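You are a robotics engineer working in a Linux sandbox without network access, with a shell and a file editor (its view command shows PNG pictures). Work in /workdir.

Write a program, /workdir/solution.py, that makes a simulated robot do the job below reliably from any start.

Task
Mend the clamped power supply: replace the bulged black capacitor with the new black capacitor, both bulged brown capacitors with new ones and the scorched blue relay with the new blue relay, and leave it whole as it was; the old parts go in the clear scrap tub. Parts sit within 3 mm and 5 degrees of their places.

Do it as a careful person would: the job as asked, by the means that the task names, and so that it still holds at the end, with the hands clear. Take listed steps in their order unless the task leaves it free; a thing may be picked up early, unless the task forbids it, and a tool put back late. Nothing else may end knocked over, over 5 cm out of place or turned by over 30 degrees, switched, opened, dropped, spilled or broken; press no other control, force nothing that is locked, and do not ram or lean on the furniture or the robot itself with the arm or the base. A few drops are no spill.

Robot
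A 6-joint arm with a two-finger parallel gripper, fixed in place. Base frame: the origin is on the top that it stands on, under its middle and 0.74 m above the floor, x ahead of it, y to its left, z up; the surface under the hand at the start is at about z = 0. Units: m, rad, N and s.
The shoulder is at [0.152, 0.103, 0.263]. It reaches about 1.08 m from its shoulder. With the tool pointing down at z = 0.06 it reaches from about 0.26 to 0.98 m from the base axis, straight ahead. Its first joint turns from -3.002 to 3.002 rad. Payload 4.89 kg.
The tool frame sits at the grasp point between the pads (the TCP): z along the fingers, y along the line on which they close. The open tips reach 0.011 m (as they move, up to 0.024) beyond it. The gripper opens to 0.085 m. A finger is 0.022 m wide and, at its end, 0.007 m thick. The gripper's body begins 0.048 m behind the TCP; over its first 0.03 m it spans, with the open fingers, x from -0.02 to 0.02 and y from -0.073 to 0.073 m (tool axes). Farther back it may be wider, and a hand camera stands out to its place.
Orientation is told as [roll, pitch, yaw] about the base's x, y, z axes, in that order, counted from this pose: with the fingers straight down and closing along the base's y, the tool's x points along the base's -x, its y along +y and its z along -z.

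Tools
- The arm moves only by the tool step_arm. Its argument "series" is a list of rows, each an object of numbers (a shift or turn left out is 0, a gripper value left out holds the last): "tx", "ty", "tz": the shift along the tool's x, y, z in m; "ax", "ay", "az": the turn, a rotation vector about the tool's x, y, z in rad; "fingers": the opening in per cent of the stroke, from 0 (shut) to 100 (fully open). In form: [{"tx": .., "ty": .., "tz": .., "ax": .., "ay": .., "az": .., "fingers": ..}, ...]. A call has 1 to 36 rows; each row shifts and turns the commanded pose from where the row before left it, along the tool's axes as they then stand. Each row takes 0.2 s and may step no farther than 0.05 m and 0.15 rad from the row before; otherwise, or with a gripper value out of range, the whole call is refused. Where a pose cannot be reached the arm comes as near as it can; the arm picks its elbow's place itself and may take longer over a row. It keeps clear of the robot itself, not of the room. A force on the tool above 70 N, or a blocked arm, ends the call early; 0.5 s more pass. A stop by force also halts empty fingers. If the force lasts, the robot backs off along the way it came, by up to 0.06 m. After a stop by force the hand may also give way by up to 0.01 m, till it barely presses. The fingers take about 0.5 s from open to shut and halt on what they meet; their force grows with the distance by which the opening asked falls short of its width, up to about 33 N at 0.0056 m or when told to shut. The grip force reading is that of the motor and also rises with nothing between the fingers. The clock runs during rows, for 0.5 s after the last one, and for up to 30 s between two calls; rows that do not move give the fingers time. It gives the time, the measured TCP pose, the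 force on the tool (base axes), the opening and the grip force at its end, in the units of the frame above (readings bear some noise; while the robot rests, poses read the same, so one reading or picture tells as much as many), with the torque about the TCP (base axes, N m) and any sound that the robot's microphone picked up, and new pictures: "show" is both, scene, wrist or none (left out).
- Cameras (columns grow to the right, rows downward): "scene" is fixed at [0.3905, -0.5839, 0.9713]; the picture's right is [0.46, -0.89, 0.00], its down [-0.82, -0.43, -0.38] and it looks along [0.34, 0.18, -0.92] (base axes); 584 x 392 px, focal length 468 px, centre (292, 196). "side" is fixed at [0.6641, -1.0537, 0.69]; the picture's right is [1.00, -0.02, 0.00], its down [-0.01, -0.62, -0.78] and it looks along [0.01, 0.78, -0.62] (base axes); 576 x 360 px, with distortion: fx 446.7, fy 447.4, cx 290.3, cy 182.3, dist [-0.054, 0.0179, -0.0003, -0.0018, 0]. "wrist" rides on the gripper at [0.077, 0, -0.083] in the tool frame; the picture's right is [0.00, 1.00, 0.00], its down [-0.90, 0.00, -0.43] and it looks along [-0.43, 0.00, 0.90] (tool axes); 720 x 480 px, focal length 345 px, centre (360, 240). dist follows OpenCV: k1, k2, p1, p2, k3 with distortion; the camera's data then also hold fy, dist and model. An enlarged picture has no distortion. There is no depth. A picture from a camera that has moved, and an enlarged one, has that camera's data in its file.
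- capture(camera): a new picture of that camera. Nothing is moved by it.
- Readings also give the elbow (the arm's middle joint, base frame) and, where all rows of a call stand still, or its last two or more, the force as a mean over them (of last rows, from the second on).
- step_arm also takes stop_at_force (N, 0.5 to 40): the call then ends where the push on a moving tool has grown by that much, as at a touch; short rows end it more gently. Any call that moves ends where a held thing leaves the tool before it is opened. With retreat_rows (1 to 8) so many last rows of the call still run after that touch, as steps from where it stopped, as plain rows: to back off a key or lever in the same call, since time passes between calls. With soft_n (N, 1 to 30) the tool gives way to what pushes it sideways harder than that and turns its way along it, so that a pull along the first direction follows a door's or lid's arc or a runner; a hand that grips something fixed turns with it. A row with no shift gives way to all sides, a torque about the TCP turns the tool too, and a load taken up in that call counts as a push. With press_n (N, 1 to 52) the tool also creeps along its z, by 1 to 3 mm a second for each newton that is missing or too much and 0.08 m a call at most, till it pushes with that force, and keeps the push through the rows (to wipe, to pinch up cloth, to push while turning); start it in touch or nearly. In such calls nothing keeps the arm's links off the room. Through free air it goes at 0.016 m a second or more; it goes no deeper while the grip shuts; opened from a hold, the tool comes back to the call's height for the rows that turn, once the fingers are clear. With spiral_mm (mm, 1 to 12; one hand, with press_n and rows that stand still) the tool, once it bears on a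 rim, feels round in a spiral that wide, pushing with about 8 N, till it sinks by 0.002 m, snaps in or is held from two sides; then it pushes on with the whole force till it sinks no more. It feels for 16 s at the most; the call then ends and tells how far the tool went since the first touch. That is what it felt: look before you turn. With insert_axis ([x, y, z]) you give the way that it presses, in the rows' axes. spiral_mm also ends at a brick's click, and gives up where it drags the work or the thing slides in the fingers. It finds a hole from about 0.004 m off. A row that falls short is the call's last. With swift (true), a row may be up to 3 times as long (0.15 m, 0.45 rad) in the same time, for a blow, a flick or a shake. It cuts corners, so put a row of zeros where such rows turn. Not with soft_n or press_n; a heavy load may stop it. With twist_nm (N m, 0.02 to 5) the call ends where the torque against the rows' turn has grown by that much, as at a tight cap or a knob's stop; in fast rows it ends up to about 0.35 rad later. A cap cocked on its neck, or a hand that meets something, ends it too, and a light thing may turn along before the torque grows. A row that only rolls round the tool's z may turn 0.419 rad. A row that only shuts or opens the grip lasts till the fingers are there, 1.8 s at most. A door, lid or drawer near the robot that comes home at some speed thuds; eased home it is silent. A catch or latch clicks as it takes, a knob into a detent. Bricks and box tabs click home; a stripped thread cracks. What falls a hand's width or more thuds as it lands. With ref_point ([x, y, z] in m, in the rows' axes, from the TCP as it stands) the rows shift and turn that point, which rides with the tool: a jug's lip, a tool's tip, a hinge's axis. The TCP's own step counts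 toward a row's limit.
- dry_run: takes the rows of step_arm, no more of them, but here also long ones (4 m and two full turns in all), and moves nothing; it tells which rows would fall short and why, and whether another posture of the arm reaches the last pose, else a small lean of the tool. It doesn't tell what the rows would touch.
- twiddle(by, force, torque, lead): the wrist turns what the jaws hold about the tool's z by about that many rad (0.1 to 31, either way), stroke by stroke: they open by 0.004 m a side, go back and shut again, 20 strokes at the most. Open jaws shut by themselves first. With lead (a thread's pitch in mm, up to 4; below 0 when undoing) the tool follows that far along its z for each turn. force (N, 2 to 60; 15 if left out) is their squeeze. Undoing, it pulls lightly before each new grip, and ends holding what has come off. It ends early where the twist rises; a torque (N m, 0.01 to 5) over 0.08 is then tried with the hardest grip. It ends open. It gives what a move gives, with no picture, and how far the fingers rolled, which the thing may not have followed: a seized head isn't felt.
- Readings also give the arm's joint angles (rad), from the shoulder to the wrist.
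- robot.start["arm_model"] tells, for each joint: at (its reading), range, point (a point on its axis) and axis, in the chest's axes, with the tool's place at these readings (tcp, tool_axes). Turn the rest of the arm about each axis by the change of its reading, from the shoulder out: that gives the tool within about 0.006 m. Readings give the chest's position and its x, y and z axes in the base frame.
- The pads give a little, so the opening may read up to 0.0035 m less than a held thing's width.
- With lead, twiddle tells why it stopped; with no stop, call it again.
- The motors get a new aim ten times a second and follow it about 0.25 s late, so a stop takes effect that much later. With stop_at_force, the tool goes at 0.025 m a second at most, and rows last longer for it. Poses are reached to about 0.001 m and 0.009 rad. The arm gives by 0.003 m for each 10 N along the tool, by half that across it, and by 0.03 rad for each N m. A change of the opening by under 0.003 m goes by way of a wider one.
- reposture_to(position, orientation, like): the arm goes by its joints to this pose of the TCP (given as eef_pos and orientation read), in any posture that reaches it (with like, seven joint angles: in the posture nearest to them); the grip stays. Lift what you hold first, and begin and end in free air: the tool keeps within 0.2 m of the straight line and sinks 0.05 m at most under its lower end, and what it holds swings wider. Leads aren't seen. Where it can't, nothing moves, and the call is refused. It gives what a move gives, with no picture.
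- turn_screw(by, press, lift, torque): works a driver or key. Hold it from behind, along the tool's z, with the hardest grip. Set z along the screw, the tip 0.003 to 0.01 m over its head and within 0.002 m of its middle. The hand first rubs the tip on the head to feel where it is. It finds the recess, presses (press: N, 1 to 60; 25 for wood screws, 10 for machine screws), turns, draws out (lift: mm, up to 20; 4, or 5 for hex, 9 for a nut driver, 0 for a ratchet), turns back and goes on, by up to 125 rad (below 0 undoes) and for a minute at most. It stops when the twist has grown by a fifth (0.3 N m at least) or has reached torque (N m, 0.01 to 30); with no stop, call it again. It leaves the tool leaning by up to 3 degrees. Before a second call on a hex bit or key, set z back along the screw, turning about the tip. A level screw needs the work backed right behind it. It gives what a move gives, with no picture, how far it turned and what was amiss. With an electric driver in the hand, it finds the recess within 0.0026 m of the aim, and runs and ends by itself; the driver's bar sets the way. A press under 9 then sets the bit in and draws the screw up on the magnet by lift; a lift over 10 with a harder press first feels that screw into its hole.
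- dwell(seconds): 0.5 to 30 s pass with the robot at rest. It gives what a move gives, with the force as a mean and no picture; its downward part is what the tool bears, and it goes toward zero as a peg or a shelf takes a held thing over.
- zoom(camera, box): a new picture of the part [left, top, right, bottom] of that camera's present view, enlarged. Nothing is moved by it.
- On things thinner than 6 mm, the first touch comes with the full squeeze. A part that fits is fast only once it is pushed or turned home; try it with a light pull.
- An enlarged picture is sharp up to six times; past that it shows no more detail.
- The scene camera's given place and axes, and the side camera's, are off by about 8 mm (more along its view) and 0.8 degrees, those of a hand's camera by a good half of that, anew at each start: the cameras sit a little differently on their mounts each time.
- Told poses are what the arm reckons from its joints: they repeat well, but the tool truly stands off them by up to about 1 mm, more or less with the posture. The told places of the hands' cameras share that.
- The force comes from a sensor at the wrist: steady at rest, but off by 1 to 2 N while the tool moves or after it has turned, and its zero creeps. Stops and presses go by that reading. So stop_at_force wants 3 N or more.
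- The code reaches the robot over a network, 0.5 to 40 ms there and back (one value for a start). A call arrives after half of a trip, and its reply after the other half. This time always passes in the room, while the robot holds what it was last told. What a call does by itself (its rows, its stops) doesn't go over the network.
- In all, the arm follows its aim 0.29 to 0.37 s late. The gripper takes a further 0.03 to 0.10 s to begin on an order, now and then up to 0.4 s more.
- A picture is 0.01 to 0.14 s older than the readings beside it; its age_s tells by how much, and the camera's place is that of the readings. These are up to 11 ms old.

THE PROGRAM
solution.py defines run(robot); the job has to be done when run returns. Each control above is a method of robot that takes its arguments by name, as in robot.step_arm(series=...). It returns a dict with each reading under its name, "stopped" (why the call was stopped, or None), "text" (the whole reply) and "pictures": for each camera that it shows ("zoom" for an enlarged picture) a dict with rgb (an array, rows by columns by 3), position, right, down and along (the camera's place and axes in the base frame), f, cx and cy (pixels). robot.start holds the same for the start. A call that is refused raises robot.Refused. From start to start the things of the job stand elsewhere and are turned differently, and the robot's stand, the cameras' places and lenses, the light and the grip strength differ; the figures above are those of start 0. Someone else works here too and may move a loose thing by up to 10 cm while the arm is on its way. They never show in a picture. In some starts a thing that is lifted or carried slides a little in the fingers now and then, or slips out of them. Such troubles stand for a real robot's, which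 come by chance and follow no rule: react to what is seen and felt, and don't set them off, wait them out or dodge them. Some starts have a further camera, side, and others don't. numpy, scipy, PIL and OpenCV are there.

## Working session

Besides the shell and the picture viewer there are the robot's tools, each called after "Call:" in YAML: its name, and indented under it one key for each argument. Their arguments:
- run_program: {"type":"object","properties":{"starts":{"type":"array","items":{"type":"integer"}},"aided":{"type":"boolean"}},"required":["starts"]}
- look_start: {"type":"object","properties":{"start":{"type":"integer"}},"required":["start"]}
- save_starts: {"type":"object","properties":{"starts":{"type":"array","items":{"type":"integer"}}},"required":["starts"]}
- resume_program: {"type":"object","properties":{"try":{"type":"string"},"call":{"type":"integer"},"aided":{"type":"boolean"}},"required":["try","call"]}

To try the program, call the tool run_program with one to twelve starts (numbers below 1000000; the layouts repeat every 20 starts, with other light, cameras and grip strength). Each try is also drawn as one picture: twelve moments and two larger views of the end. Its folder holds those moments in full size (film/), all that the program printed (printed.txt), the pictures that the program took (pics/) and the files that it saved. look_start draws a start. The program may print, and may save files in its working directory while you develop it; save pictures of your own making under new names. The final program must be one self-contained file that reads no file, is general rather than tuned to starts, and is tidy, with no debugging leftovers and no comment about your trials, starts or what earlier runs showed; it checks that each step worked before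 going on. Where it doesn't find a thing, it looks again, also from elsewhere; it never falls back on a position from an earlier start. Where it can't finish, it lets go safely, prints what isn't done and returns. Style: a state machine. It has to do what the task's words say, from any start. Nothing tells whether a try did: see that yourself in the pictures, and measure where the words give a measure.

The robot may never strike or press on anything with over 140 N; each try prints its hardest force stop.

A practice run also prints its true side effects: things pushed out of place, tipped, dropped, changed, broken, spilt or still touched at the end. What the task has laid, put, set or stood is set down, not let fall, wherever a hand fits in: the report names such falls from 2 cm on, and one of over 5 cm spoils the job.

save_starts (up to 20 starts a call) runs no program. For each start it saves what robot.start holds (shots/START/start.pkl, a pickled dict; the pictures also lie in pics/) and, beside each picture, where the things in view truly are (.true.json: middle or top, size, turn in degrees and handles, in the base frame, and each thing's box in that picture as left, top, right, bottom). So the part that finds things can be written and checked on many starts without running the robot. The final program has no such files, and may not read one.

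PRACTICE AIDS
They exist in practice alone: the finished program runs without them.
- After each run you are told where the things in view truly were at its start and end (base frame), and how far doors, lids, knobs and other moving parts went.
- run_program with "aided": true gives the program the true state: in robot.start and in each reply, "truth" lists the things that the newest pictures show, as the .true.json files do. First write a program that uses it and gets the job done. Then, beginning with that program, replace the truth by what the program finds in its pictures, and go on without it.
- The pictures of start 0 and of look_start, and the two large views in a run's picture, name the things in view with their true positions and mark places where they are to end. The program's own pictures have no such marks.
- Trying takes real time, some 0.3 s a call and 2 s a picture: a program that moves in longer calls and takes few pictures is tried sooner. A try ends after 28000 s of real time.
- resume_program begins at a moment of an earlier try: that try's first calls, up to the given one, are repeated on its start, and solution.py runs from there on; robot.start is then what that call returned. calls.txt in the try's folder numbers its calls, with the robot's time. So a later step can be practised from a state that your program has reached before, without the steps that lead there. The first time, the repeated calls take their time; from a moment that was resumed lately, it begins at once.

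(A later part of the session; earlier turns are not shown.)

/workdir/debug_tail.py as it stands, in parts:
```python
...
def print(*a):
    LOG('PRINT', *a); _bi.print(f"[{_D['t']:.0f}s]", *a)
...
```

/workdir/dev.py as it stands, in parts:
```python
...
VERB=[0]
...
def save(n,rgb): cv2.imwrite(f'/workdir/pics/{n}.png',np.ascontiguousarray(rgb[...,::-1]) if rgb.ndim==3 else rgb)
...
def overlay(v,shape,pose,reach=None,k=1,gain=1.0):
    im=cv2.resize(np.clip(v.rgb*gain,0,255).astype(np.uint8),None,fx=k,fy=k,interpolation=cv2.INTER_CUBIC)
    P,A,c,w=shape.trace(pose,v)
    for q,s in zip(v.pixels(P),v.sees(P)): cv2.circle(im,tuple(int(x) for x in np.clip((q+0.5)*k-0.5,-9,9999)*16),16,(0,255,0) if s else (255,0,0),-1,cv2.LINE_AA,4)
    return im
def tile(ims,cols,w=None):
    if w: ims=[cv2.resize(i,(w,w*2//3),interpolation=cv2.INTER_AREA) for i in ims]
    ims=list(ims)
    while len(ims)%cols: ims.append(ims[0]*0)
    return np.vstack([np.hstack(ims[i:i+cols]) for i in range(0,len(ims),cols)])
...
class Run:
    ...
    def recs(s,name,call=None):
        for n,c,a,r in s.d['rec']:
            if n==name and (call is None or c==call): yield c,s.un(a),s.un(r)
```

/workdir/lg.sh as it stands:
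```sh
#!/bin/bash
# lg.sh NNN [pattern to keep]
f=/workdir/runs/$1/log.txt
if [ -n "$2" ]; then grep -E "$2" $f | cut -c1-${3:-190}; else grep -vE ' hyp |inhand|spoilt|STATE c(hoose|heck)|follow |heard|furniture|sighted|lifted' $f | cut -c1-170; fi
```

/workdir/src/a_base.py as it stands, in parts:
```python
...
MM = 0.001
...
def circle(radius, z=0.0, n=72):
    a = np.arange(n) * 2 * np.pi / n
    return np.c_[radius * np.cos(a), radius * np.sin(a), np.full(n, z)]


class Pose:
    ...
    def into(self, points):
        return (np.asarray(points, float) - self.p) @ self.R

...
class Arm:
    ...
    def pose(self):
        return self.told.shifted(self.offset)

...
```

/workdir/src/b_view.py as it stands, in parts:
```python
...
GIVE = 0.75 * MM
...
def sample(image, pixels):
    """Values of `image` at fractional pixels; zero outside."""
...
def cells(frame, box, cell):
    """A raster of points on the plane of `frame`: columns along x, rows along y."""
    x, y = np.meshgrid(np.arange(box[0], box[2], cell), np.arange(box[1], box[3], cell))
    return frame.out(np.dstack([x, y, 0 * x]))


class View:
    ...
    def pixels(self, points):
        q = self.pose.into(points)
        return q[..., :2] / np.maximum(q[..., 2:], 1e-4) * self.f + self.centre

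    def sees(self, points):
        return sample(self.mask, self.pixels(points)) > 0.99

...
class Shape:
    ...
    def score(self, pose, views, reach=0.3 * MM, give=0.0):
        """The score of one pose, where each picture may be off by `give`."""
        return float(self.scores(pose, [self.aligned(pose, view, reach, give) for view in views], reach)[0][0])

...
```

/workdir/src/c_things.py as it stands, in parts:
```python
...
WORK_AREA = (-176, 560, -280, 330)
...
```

```bash
cd /workdir && ./lg.sh 011_start7 . | grep -vE ' hyp ' | awk -F'[][ s]' '$2<310' | cut -c1-200
```

```text
[0s c0 p0] STATE locate None
[1s c2 p1] STATE calibrate None
[30s c18 p9] calib [ 1.24 -1.21  3.07] [ 4.59  4.79 -5.1 ] 0.17247471332582084 [4, 5, 4, 6, 5, 6, 6]
[30s c18 p9] STATE survey None
[47s c30 p15] furniture (250, 163) [250. 162.   0.] 0 0.71
[47s c30 p15] furniture (250, 18) [250.  17.   0.] 0 0.99
[47s c30 p15] furniture (100, 280) [ 72. 290.  -0.] 1 0.89
[47s c30 p15] places [[144.0, 74.0], [106.0, -62.0], [358.0, -18.0], [102.0, 234.0]]
[66s c38 p19] spoilt black capacitor [[-0.6600000262260437, -0.6600000262260437]]
[66s c38 p19] found new black capacitor loose [145.5  74.2  14.4] ax[0.551, 0.834, 0.008] yaw55.8 TRUE new  d[-0.4  0.  -0.5] dyaw89.0 tilt90
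[72s c42 p21] spoilt blue relay [[0.6399999856948853, 0.8399999737739563], [0.8799999952316284, 0.7799999713897705]]
[72s c42 p21] found new blue relay loose [106.1 -64.8  17. ] ax[-0.0, 0.0, 1.0] yaw41.3 TRUE new  d[-0.3  0.7 -0.4] dyaw0.5 tilt0
[80s c46 p23] spoilt brown capacitor [[0.0, 0.0], [0.0, 0.009999999776482582]]
[80s c46 p23] found new brown capacitor loose [358.7 -22.6  21. ] ax[-0.0, 0.0, 1.0] yaw73.2 TRUE new  d[-0.4  0.7  0.1] dyaw0.4 tilt0
[85s c50 p25] spoilt brown capacitor [[0.019999999552965164, 0.019999999552965164], [0.0, 0.0]]
[85s c50 p25] found new brown capacitor loose [104.5 230.   21. ] ax[-0.0, -0.0, 1.0] yaw164.9 TRUE new  d[-0.8  1.   0.1] dyaw0.1 tilt0
[85s c50 p25] STATE choose None
[85s c50 p25] STATE take old black capacitor
[85s c50 p25] grasp 30 6 0 False [ 0.   -0.   -6.62]
[97s c54 p25] heard ['heard: pop']
[97s c54 p25] lifted 0.03 [-1.3  0.5 -0.6] True
[97s c54 p25] STATE scrap old black capacitor
[100s c56 p26] tub 0.72 1.1
[106s c58 p26] set down [ 0.26 -0.43 -0.28] [-0.5 -0.4  1. ] True
[109s c61 p27] tub 0.66 0.9
[109s c61 p27] STATE choose old black capacitor
[109s c61 p27] STATE take new black capacitor
[109s c61 p27] grasp 30 2 35 False [-10.23 -15.08   2.49]
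[115s c63 p28] follow black capacitor 0.37
[115s c63 p28] PRINT take: the new black capacitor is no longer there
[115s c63 p28] STATE recover new black capacitor
[116s c64 p28] STATE choose new black capacitor
[116s c64 p28] STATE survey new black capacitor
[134s c76 p34] furniture (250, 163) [251. 162.   0.] 0 0.76
[134s c76 p34] furniture (250, 18) [251.  18.  -0.] 0 0.99
[134s c76 p34] furniture (100, 280) [ 70. 291.  -0.] 1 0.49
[134s c76 p34] furniture (100, 280) [ 45. 189.   0.] -25 0.23
[134s c76 p34] places [[106.0, -62.0], [146.0, 74.0], [358.0, -18.0], [108.0, 220.0]]
[141s c80 p36] STATE comb new black capacitor
[155s c88 p40] spoilt black capacitor [[-0.6899999976158142, -0.6899999976158142]]
[155s c88 p40] found new black capacitor loose [145.5  74.6  14.3] ax[0.551, 0.834, 0.02] yaw54.9 TRUE new  d[-0.1  0.3 -0.7] dyaw88.1 tilt90
[155s c88 p40] STATE choose new black capacitor
[155s c88 p40] STATE take new black capacitor
[155s c88 p40] grasp 30 2 35 False [-10.22 -14.91   2.7 ]
[162s c90 p41] follow black capacitor 0.33
[162s c90 p41] PRINT take: the new black capacitor is no longer there
[162s c90 p41] STATE recover new black capacitor
[163s c91 p41] STATE choose new black capacitor
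[163s c91 p41] STATE survey new black capacitor
[181s c103 p47] furniture (250, 163) [251. 163.   0.] 0 0.76
[181s c103 p47] furniture (250, 18) [251.  18.  -0.] 0 0.99
[181s c103 p47] furniture (100, 280) [ 70. 291.  -0.] 1 0.66
[181s c103 p47] places [[144.0, 70.0], [104.0, -64.0], [358.0, -20.0], [102.0, 236.0]]
[187s c107 p49] STATE comb new black capacitor
[202s c115 p53] spoilt black capacitor [[-0.6899999976158142, -0.6899999976158142]]
[202s c115 p53] found new black capacitor loose [145.5  74.6  14.2] ax[0.552, 0.834, 0.019] yaw54.9 TRUE new  d[-0.1  0.3 -0.8] dyaw88.1 tilt90
[202s c115 p53] STATE choose new black capacitor
[202s c115 p53] STATE take new black capacitor
[202s c115 p53] grasp 30 2 25 False [-11.45 -16.52  -0.66]
[209s c117 p54] follow black capacitor 0.5
[209s c117 p54] PRINT take: the new black capacitor is no longer there
[209s c117 p54] STATE recover new black capacitor
[210s c118 p54] STATE survey new black capacitor
[228s c130 p60] furniture (250, 163) [251. 162.   0.] 0 0.71
[228s c130 p60] furniture (250, 18) [251.  18.  -0.] 0 0.99
[228s c130 p60] furniture (100, 280) [ 70. 291.  -0.] 1 0.56
[228s c130 p60] furniture (100, 280) [118. 100.   0.] 1 0.58
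[228s c130 p60] places [[146.0, 72.0], [106.0, -64.0], [358.0, -18.0], [-140.0, 312.0]]
[246s c138 p64] spoilt black capacitor []
[246s c138 p64] found new black capacitor loose [145.5  74.5  14.3] ax[0.55, 0.835, 0.009] yaw55.8 TRUE new  d[-0.3  0.2 -0.6] dyaw89.0 tilt90
[253s c139 p64] stopped stopped in row 26: the arm was blocked (hand on something outside); the commanded pose is now the measured one
[253s c139 p64] PRINT survey: the hand was stopped: stopped in row 26: the arm was blocked (hand on something outside); the commanded pose is now the measured one
[253s c139 p64] STATE recover new black capacitor
[253s c139 p64] STATE choose new black capacitor
[253s c139 p64] STATE survey new black capacitor
[273s c151 p70] furniture (250, 163) [251. 162.   0.] 0 0.74
[273s c151 p70] furniture (250, 18) [251.  18.  -0.] 0 0.99
[273s c151 p70] furniture (100, 280) [105. 103.   0.] 0 0.58
[273s c151 p70] places [[106.0, -62.0], [146.0, 74.0], [360.0, -16.0]]
[273s c151 p70] STATE comb new black capacitor
[277s c153 p71] PRINT comb: the camera cannot get there
[277s c153 p71] STATE recover new black capacitor
[277s c153 p71] STATE choose new black capacitor
[277s c153 p71] STATE survey new black capacitor
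[294s c165 p77] furniture (250, 163) [251. 162.   0.] 0 0.73
[294s c165 p77] furniture (250, 18) [251.  18.  -0.] 0 0.99
[294s c165 p77] furniture (100, 280) [112.  98.   0.] 0 0.65
[294s c165 p77] places [[144.0, 72.0], [106.0, -64.0], [358.0, -20.0], [-138.0, 306.0]]
[302s c166 p77] stopped stopped in row 34: the arm was blocked (hand on something outside); the commanded pose is now the measured one
[302s c166 p77] PRINT survey: the hand was stopped: stopped in row 34: the arm was blocked (hand on something outside); the commanded pose is now the measured one
[302s c166 p77] STATE recover new black capacitor
[302s c166 p77] STATE survey new black capacitor
```

View /workdir/runs/011_start7/film.png

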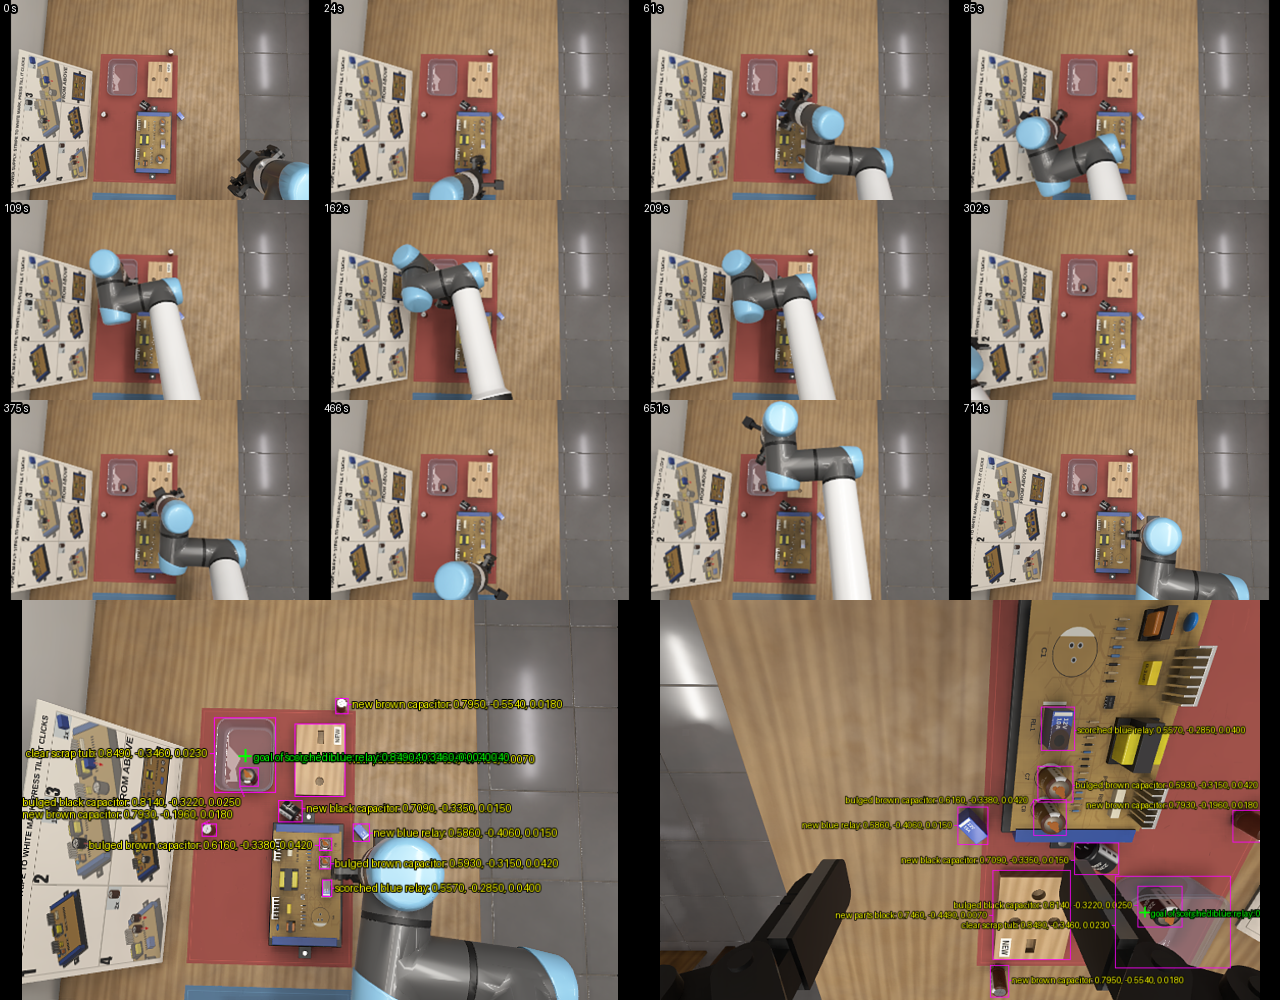

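```bash
cd /workdir && cat > t14.py <<'E'
from dev import *
R=Run('011_start7'); VERB[0]=0
ims=[]
for c,a,r in R.recs('recognise',38):
    k,p=r
    ims+=[overlay(v,k.whole,p) for v in a[0]]
    print([round(k.whole.score(p,[v],give=GIVE),2) for v in a[0]])
for c in (63,117):
  for c,a,r in R.recs('follow',c):
    ims+=[overlay(a[2][0],a[0].whole,a[1],gain=1.5)]
    print(a[0].whole.score(a[1],a[2],give=GIVE))
save('a',tile(ims,3,640))
E
python t14.py
```

```text
[0.6, 0.67, 0.65, 0.72]
0.5710013155050552
0.7210958323346087
```

View /workdir/pics/a.png

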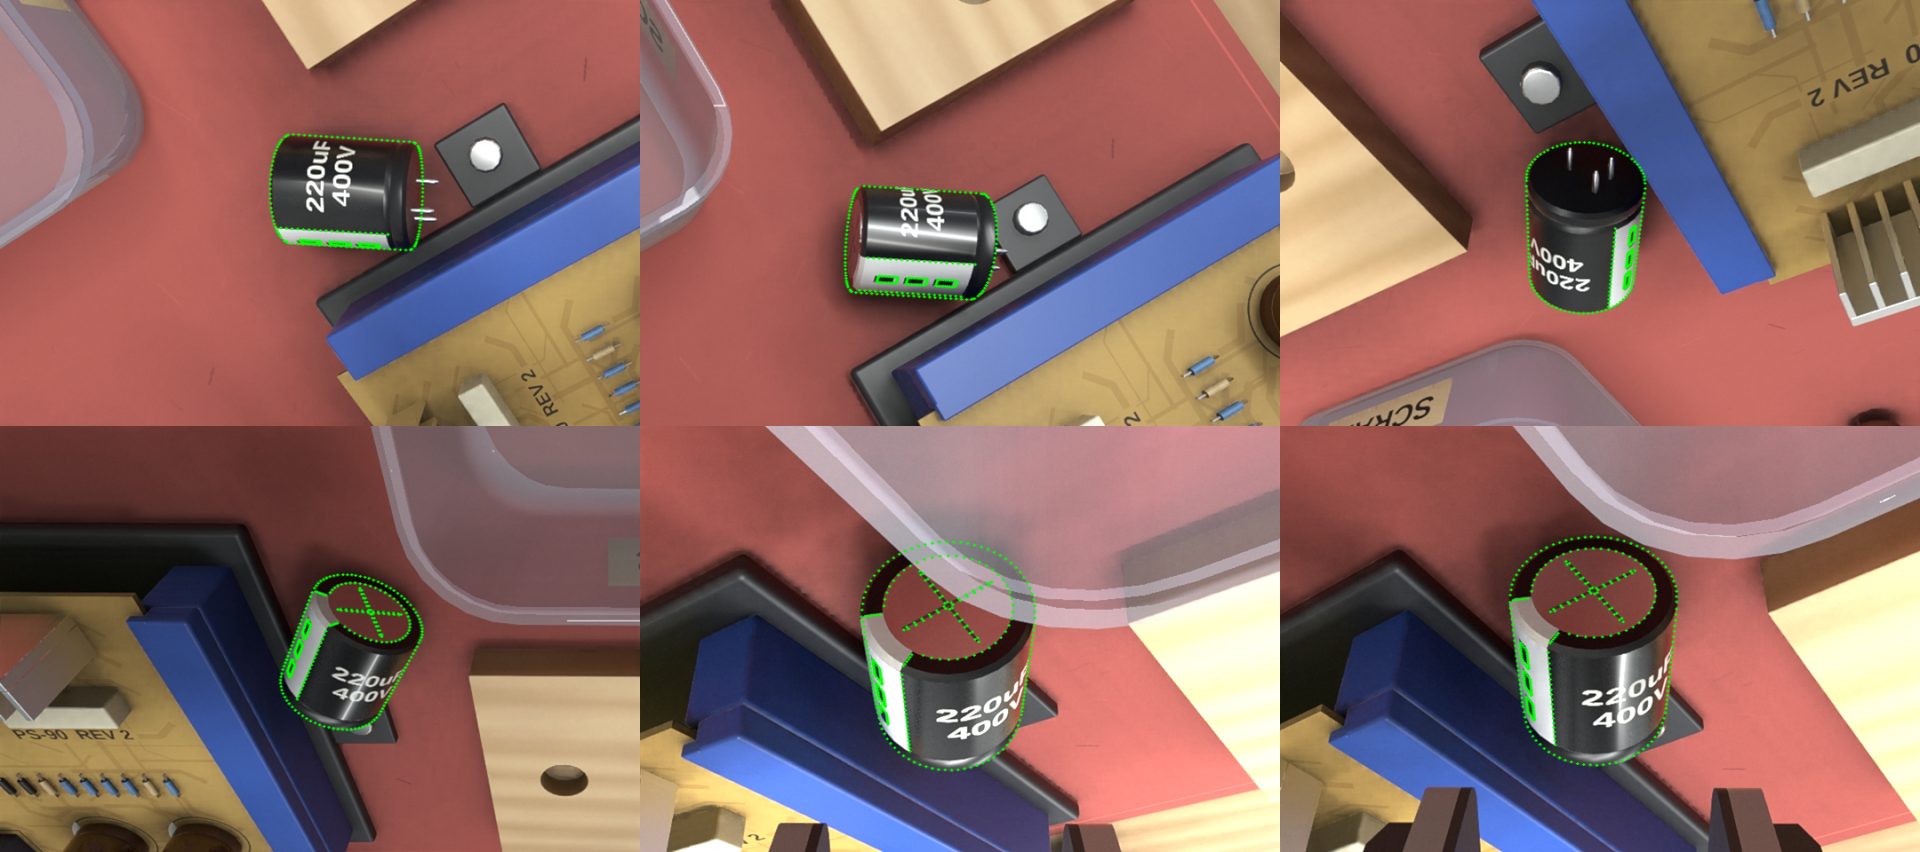

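```bash
cd /workdir && ./lg.sh 011_start14 'calib |places|found|PRINT|grasp |furniture \(100' 150 | head -32; ./lg.sh 011_start14 'hyp black' 100 | sort -k10 -n -r | awk '$NF>0.4' | head; echo; ./lg.sh 011_start10 'calib |places|found|PRINT|grasp |follow|tub |set down' 150 | awk -F'[][ s]' '$2<1085 && ($2<140 || $2>400)' | cut -c1-150 | head -75
```

```text
[31s c18 p9] calib [-1.42 -4.5   3.54] [-5.72  1.45 -8.28] 0.3367687190290128 [4, 5, 4, 6, 5, 6, 6]
[31s c18 p9] PRINT calibrate: the pictures of the board do not agree
[65s c37 p18] calib [-1.87 -4.74  3.94] [-6.72  4.2  -7.7 ] 0.3076081278007759 [4, 5, 4, 6, 4, 6, 6]
[65s c37 p18] PRINT calibrate: the pictures of the board do not agree
[99s c56 p27] calib [-1.28 -4.5   3.41] [-6.13  1.15 -6.44] 0.3113927301915236 [4, 5, 4, 6, 5, 6, 6]
[99s c56 p27] PRINT calibrate: the pictures of the board do not agree
[133s c75 p36] calib [-1.53 -4.36  3.19] [-5.29  2.55 -8.68] 0.16647637167491347 [4, 5, 4, 6, 5, 6, 6]
[150s c87 p42] furniture (100, 280) [ 91. 290.  -0.] -1 0.89
[150s c87 p42] places [[208.0, 84.0], [386.0, 36.0], [240.0, -116.0], [162.0, 12.0]]
[183s c100 p48] found new blue relay loose [386.3  36.   17.1] ax[-0.0, 0.002, 1.0] yaw103.8 TRUE new  d[ 1.1  0.8 -0.3] dyaw0.1 tilt0
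[190s c104 p50] found new brown capacitor loose [ 236.2 -116.4   21. ] ax[0.0, -0.0, 1.0] yaw-97.3 TRUE new  d[0.1 0.3 0.2] dyaw-0.1 tilt0
[195s c108 p52] found new brown capacitor loose [163.4  13.5  21. ] ax[0.0, -0.0, 1.0] yaw-68.6 TRUE new  d[0.9 0.8 0.2] dyaw0.6 tilt0
[403s c257 p126] furniture (100, 280) [ 93. 289.  -0.] -1 0.42
[403s c257 p126] furniture (100, 280) [ 87. 101.   0.] 1 0.5
[403s c257 p126] places [[208.0, 82.0], [386.0, 36.0], [162.0, 14.0], [238.0, -116.0], [296.0, 326.0]]
[418s c265 p130] PRINT survey: the camera cannot get there
[438s c277 p136] furniture (100, 280) [100. 104.   0.] 1 0.61
[438s c277 p136] places [[210.0, 84.0], [386.0, 38.0], [232.0, -116.0], [164.0, 10.0]]
[504s c323 p159] PRINT comb: the camera cannot get there
[523s c336 p165] furniture (100, 280) [97. 98.  0.] 1 0.54
[523s c336 p165] furniture (100, 280) [ 73. 263.  -0.] 0 0.63
[523s c336 p165] places [[208.0, 84.0], [386.0, 36.0], [162.0, 18.0], [238.0, -118.0], [300.0, 292.0], [300.0, 330.0]]
[558s c351 p172] PRINT survey: the camera cannot get there
[577s c364 p178] furniture (100, 280) [ 85. 261.   0.] 0 0.25
[577s c364 p178] furniture (100, 280) [121. 106.   0.] 2 0.37
[577s c364 p178] places [[208.0, 84.0], [384.0, 38.0], [162.0, 12.0], [238.0, -116.0]]
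[775s c504 p248] grasp 22 6 0 False [-0.    0.   -0.87]
[797s c515 p250] grasp 22 6 0 True [-0.   -0.    9.13]
[801s c517 p251] grasp 22 6 0 True [-0.01  0.    9.13]
[824s c531 p254] grasp 22 6 0 False [-0.    0.   -0.87]
[843s c542 p256] grasp 22 6 0 True [-0.    0.   -0.87]
[848s c544 p257] grasp 22 6 0 True [-0.    0.   -0.87]
[410s c261 p128] hyp black capacitor [-1.  0.  0.] 34 0.53
[584s c368 p180] hyp black capacitor [-1.  0.  0.] 30 0.51
[529s c340 p167] hyp black capacitor [-1.  0.  0.] 29 0.51
[418s c265 p130] hyp black capacitor [-1.  0.  0.] 27 0.46
[157s c91 p44] hyp black capacitor [-1.  0.  0.] 25 0.5
[445s c281 p138] hyp black capacitor [-1.  0.  0.] 22 0.48
[453s c285 p140] hyp black capacitor [-1.  0.  0.] 16 0.43
[176s c96 p46] hyp black capacitor [-1.  0.  0.] 14 0.43
[594s c372 p182] hyp black capacitor [-1.  0.  0.] 12 0.42
[529s c340 p167] hyp black capacitor [-1.  0.  0.] 12 0.45

[30s c18 p9] calib [-0.67  5.02 -3.59] [ 1.97  9.86 -3.05] 0.3315689320978657 [4, 3, 4, 2, 6, 6, 6]
[30s c18 p9] PRINT calibrate: the pictures of the board do not agree
[64s c37 p18] calib [-0.71  4.73 -3.42] [ 0.77 10.1  -3.68] 0.24027843364940615 [4, 3, 5, 4, 6, 6, 6]
[90s c50 p24] places [[156.0, -120.0], [270.0, -96.0], [408.0, 34.0], [26.0, 120.0], [130.0, -264.0], [-68.0, -280.0], [168.0, 256.0]]
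[97s c54 p26] found new blue relay loose [ 155.3 -120.4   17. ] ax[-0.0, 0.0, 1.0] yaw-169.4 TRUE new  d[ 1.3  0.9 -0.9] dyaw-0.1 tilt0
[110s c62 p30] found new brown capacitor loose [406.2  36.9  21. ] ax[-0.0, 0.0, 1.0] yaw73.2 TRUE new  d[ 1.3  1.3 -0.4] dyaw0.5 tilt0
[410s c244 p120] found new black capacitor loose [ 271.2 -170.6   14.9] ax[-0.25, 0.968, 0.017] yaw132.8 TRUE new  d[ 1.   0.1 -0.6] dyaw119.2 tilt90
[438s c258 p127] PRINT survey: the camera cannot get there
[457s c271 p133] places [[274.0, -174.0], [154.0, -122.0], [406.0, 40.0], [-86.0, -258.0], [-76.0, -280.0], [26.0, 120.0], [118.0, -236.0], [148.0, -2
[485s c287 p141] found new brown capacitor loose [ 22.4 127.7  10.8] ax[-0.871, 0.492, 0.015] yaw145.7 TRUE new  d[ 1.1  0.8 -0.6] dyaw85.0 tilt90
[485s c287 p141] grasp 30 6 0 False [-0.    0.   -6.62]
[500s c293 p142] tub 0.74 2.6
[506s c295 p142] set down [ 0.08  0.26 -0.23] [-0.6  0.3  0.3] True
[509s c298 p143] tub 0.68 2.7
[509s c298 p143] grasp 30 6 25 False [ -0.47  14.72 -10.32]
[514s c300 p144] follow black capacitor 0.85
[514s c300 p144] grasp 30 6 25 False [  8.18 -12.27 -10.37]
[519s c303 p145] follow black capacitor 0.89
[536s c312 p146] set down [-0.    0.2   3.04] [ 0.2 -0.1  0.1] True
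[539s c314 p146] grasp 30 6 25 False [  8.15 -12.41 -10.58]
[541s c316 p147] follow black capacitor 0.83
[541s c316 p147] grasp 30 6 25 False [  8.1  -12.38 -10.47]
[546s c319 p148] follow black capacitor 0.87
[558s c327 p149] set down [0.23 0.07 0.31] [ 0.1 -0.4  0.7] True
[560s c329 p149] grasp 30 6 25 False [  8.13 -12.42 -10.58]
[562s c331 p150] follow black capacitor 0.84
[562s c331 p150] grasp 30 6 25 False [  8.1  -12.38 -10.46]
[568s c334 p151] follow black capacitor 0.87
[582s c342 p152] set down [ 0.09 -0.02  0.5 ] [ 0.4 -0.1  0.3] True
[584s c344 p152] grasp 30 6 0 True [-0.   -0.   -6.62]
[588s c346 p153] follow black capacitor 0.94
[588s c346 p153] grasp 30 6 0 True [ 0.01 -0.   -6.62]
[593s c349 p154] follow black capacitor 0.95
[604s c356 p155] set down [ 0.25 -0.05  0.33] [ 0.2 -0.2 -0.2] True
[610s c360 p156] grasp 22 6 0 False [-0.    0.   -0.87]
[621s c366 p157] tub 0.72 1.7
[627s c368 p157] set down [ 0.38 -0.77  0.22] [ 0.3 -0.3  0.1] True
[630s c371 p158] tub 0.71 1.8
[630s c371 p158] grasp 22 2 35 False [ -3.19 -18.48   4.54]
[635s c373 p159] follow brown capacitor 0.71
[635s c373 p159] grasp 22 2 35 False [ -3.36 -18.35   4.67]
[640s c376 p160] follow brown capacitor 0.71
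[653s c383 p161] set down [ 0.4  -0.09  0.25] [ 0.3 -0.1  0.6] True
[656s c385 p161] grasp 22 6 0 True [-0.    0.   -0.87]
[661s c387 p162] follow brown capacitor 0.95
[661s c387 p162] grasp 22 6 0 True [ 0.    0.   -0.87]
[666s c390 p163] follow brown capacitor 0.96
[676s c397 p164] set down [-0.02  0.1   1.45] [-0.3  0.3 -1.4] True
[683s c401 p165] grasp 22 6 0 False [-0.    0.   -0.87]
[694s c407 p166] tub 0.69 1.5
[701s c409 p166] set down [0.52 0.31 0.28] [-0.1 -0.4  0.7] True
[704s c412 p167] tub 0.72 1.4
[704s c412 p167] grasp 22 6 35 False [-5.32  5.32 -3.24]
[708s c414 p168] follow brown capacitor 0.8
[708s c414 p168] grasp 22 6 35 False [-5.32  5.32 -3.24]
[714s c417 p169] follow brown capacitor 0.49
[714s c417 p169] PRINT take: the new brown capacitor is no longer there
[741s c432 p175] places [[158.0, -120.0], [406.0, 40.0], [246.0, -252.0], [188.0, -154.0], [-46.0, 114.0], [-50.0, -272.0], [62.0, 114.0], [246.0, 234
[747s c436 p177] found new brown capacitor loose [406.1  36.7  21. ] ax[-0.0, 0.0, 1.0] yaw72.9 TRUE new  d[ 1.1  1.2 -0.4] dyaw0.2 tilt0
[747s c436 p177] grasp 22 6 35 False [-5.32  5.32 -3.24]
[756s c438 p178] follow brown capacitor 0.78
[756s c438 p178] grasp 22 6 35 False [-5.32  5.32 -3.25]
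[762s c441 p179] follow brown capacitor 0.49
[762s c441 p179] PRINT take: the new brown capacitor is no longer there
[793s c455 p185] places [[156.0, -120.0], [410.0, 32.0], [174.0, 262.0], [198.0, 228.0], [108.0, -274.0], [346.0, 324.0]]
[799s c459 p187] found new brown capacitor loose [406.1  36.7  21. ] ax[0.0, 0.0, 1.0] yaw73.1 TRUE new  d[ 1.1  1.2 -0.4] dyaw0.4 tilt0
[799s c459 p187] grasp 22 6 35 False [-5.33  5.33 -3.25]
[809s c461 p188] follow brown capacitor 0.81
[809s c461 p188] grasp 22 6 35 False [-5.33  5.33 -3.25]
[814s c464 p189] follow brown capacitor 0.49
[814s c464 p189] PRINT take: the new brown capacitor is no longer there
[841s c479 p195] places [[154.0, -122.0], [406.0, 40.0], [140.0, -224.0], [-46.0, 116.0], [-50.0, -262.0], [-64.0, -230.0], [168.0, -264.0]]
[847s c483 p197] found new brown capacitor loose [406.1  36.8  21. ] ax[-0.0, 0.0, 1.0] yaw73.2 TRUE new  d[ 1.2  1.3 -0.4] dyaw0.5 tilt0
[847s c483 p197] grasp 22 6 35 False [-5.32  5.32 -3.24]
[857s c485 p198] follow brown capacitor 0.83
```

```bash
cd /workdir && ./lg.sh 011_start10 'PRINT|grasp |tub |set down|held|STATE (re|scrap)|stopped' 150 | awk -F'[][ s]' '($2>990 && $2<1050) || ($2>1205 && $2<1216) || ($2>519 && $2<583)' | cut -c1-150; cat > t14.py <<'E'
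from dev import *
R=Run('011_start10'); VERB[0]=0
ims=[]
for c,a,r in R.recs('recognise',58):
    ims+=[v.rgb for v in a[0]]
for c,a,r in R.recs('follow',417):
    ims+=[overlay(a[2][0],a[0].whole,a[1],gain=1.5)]
    print(a[0].whole.score(a[1],a[2],give=GIVE))
R=Run('011_start14')
for c,a,r in R.recs('recognise',91):
    k,p=r
    ims+=[overlay(v,k.whole,p) for v in a[0]]
for c,a,r in R.recs('recognise',96):
    k,p=r
    ims+=[overlay(v,k.whole,p) for v in a[0][2:]]
    print([round(k.whole.score(p,[v],give=GIVE),2) for v in a[0]])
save('a',tile(ims,4,480))
E
python t14.py
```

```text
[523s c306 p145] STATE restage new black capacitor
[528s c308 p146] held [  20.2 -131.3   52.9] ax[-0.003, 0.009, 1.0] yaw0.9 TRUE new  d[0.7 1.1 0.5] dyaw0.2 tilt1
[536s c312 p146] set down [-0.    0.2   3.04] [ 0.2 -0.1  0.1] True
[539s c314 p146] grasp 30 6 25 False [  8.15 -12.41 -10.58]
[541s c316 p147] grasp 30 6 25 False [  8.1  -12.38 -10.47]
[550s c322 p148] STATE restage new black capacitor
[552s c324 p149] held [  20.1 -130.6   45. ] ax[-1.0, -0.001, 0.003] yaw0.3 TRUE new  d[1.2 0.6 0.5] dyaw-89.4 tilt90
[558s c327 p149] set down [0.23 0.07 0.31] [ 0.1 -0.4  0.7] True
[560s c329 p149] grasp 30 6 25 False [  8.13 -12.42 -10.58]
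[562s c331 p150] grasp 30 6 25 False [  8.1  -12.38 -10.46]
[572s c337 p151] STATE restage new black capacitor
[576s c339 p152] held [  20.7 -130.7   53.5] ax[0.001, -0.004, 1.0] yaw0.5 TRUE new  d[0.4 1.2 0. ] dyaw-0.2 tilt0
[582s c342 p152] set down [ 0.09 -0.02  0.5 ] [ 0.4 -0.1  0.3] True
[994s c555 p223] held [78.3  4.6 90.4] ax[-0.002, 0.011, 1.0] yaw0.2 TRUE new  d[ 0.5  0.9 -0. ] dyaw0.5 tilt1
[1000s c558 p223] set down [0.14 0.04 1.1 ] [ 0.6 -0.2 -0.8] True
[1003s c559 p223] stopped stopped in row 2: it sank and bears again, or is held from two sides; the commanded pose is now the measured one
[1003s c559 p223] press [0.14 0.14 0.6 ] [0.  0.7 0.7] stopped in row 2: it sank and bears again, or is held from two sides; the commanded pose is now
[1006s c562 p224] grasp 16 6 0 False [-0.   -0.    5.54]
[1013s c566 p224] STATE scrap old blue relay
[1016s c568 p225] tub 0.73 1.2
[1018s c569 p225] set down [ 0.17 -0.54 36.12] [ 0.1 -0.2  1.5] True
[1022s c572 p226] tub 0.65 1.8
[1024s c573 p226] set down [ 0.29 -0.11 32.26] [ 0.7 -0.5  1.4] True
[1030s c576 p226] set down [ 0.9  -0.58 36.06] [-0.3  0.2  0.7] True
[1035s c579 p226] set down [ 0.6  -0.08 36.06] [-0.1  0.4  1. ] True
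[1041s c582 p226] set down [ 0.3  -0.18 35.96] [0.1 0.3 1. ] True
[1047s c585 p226] set down [-0.   -0.78 35.66] [-0.7 -0.1  1.1] True
[1047s c586 p226] PRINT scrap: the tub does not take the part
[1047s c586 p226] STATE recover old blue relay
[1048s c587 p226] STATE scrap old blue relay
[1209s c684 p237] set down [ 0.3  -0.04 34.94] [-0.1  0.   1.2] True
[1210s c685 p237] PRINT scrap: the tub does not take the part
[1210s c685 p237] STATE recover old blue relay
[1210s c686 p237] STATE restage old blue relay
[1214s c687 p237] stopped stopped in row 14: the held thing left the tool; the commanded pose is now the measured one
[1214s c687 p237] PRINT restage: the old blue relay slipped out
[1214s c687 p237] STATE recover old blue relay
0.6668583739912303
[0.67, 0.4, 0.22, 0.65]
```

View /workdir/pics/a.png

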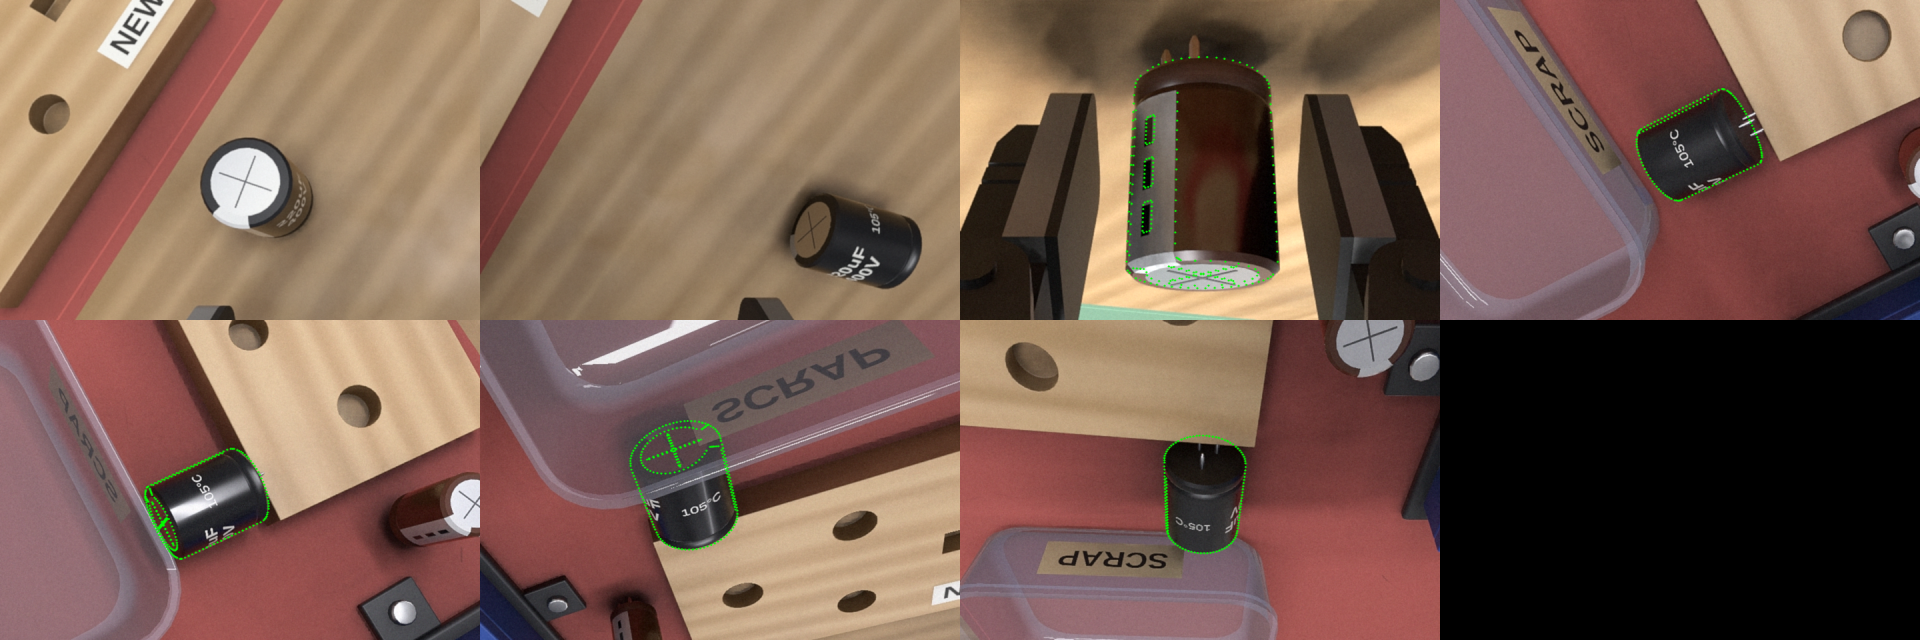

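```bash
cd /workdir && cat > t16.py <<'E'
from dev import *
ims=[]
for run,idx in (('011_start10',0),('011_start10',3),('011_start14',0),('011_start7',0),('011_start3',0),('010_start39',0)):
    R=Run(run)
    c,a,r=list(R.recs('odd_places'))[idx]
    V,b=a; box=np.array([-250,-400,620,400])*MM
    P=cells(b.station,box,1.5*MM); tot=0;cnt=1e-6
    for v in V:
        ray=P-v.pose.p; w=v.sees(P)*(-ray[...,2]/np.linalg.norm(ray,axis=-1))**12
        tot=tot+sample(v.rgb.astype(np.float32),v.pixels(P))*w[...,None]; cnt=cnt+w
    im=(tot/cnt[...,None]).astype(np.uint8).copy()
    f=lambda q: tuple(((np.array(q)[:2]-box[:2])/1.5e-3).astype(int).tolist())
    for p in r: cv2.circle(im,f(b.station.into(p)),10,(0,255,0),1)
    cv2.rectangle(im,f(np.array(WORK_AREA)[[0,2]]*MM),f(np.array(WORK_AREA)[[1,3]]*MM),(255,255,0),1)
    cv2.rectangle(im,f((-0.1,-0.25)),f((0.29,-0.13)),(0,255,255),1)
    ims.append(im[::-1])
save('a',tile(ims,3))
E
python t16.py
```

```text
(no output)
```

View /workdir/pics/a.png

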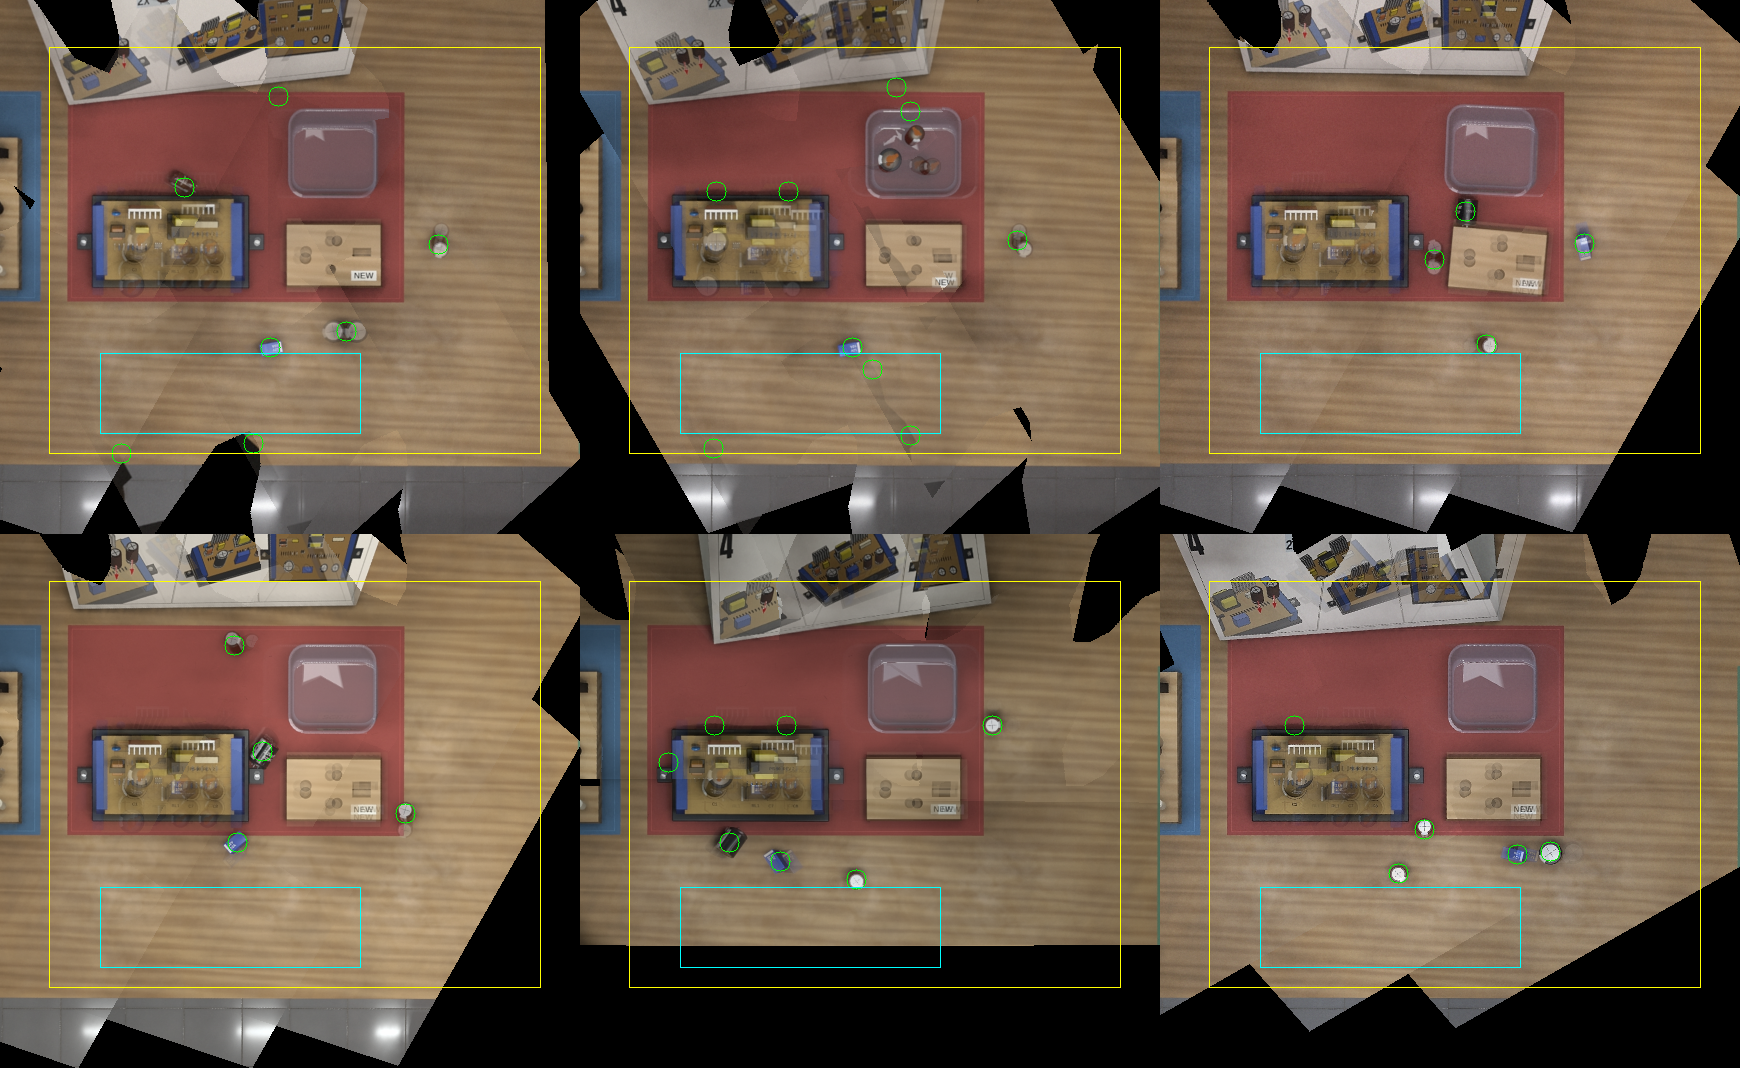

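```bash
cd /workdir && cat > t16.py <<'E'
from dev import *
ims=[]
for run,idx in (('011_start10',0),('011_start14',0),('011_start7',0)):
    R=Run(run)
    c,a,r=list(R.recs('odd_places'))[idx]
    v=a[0][-1]; im=v.rgb.copy(); im[...,1]=np.where(v.mask>0,im[...,1],im[...,1]//2+100); ims.append(im)
save('a',tile(ims,3,600))
E
python t16.py
```

```text
(no output)
```

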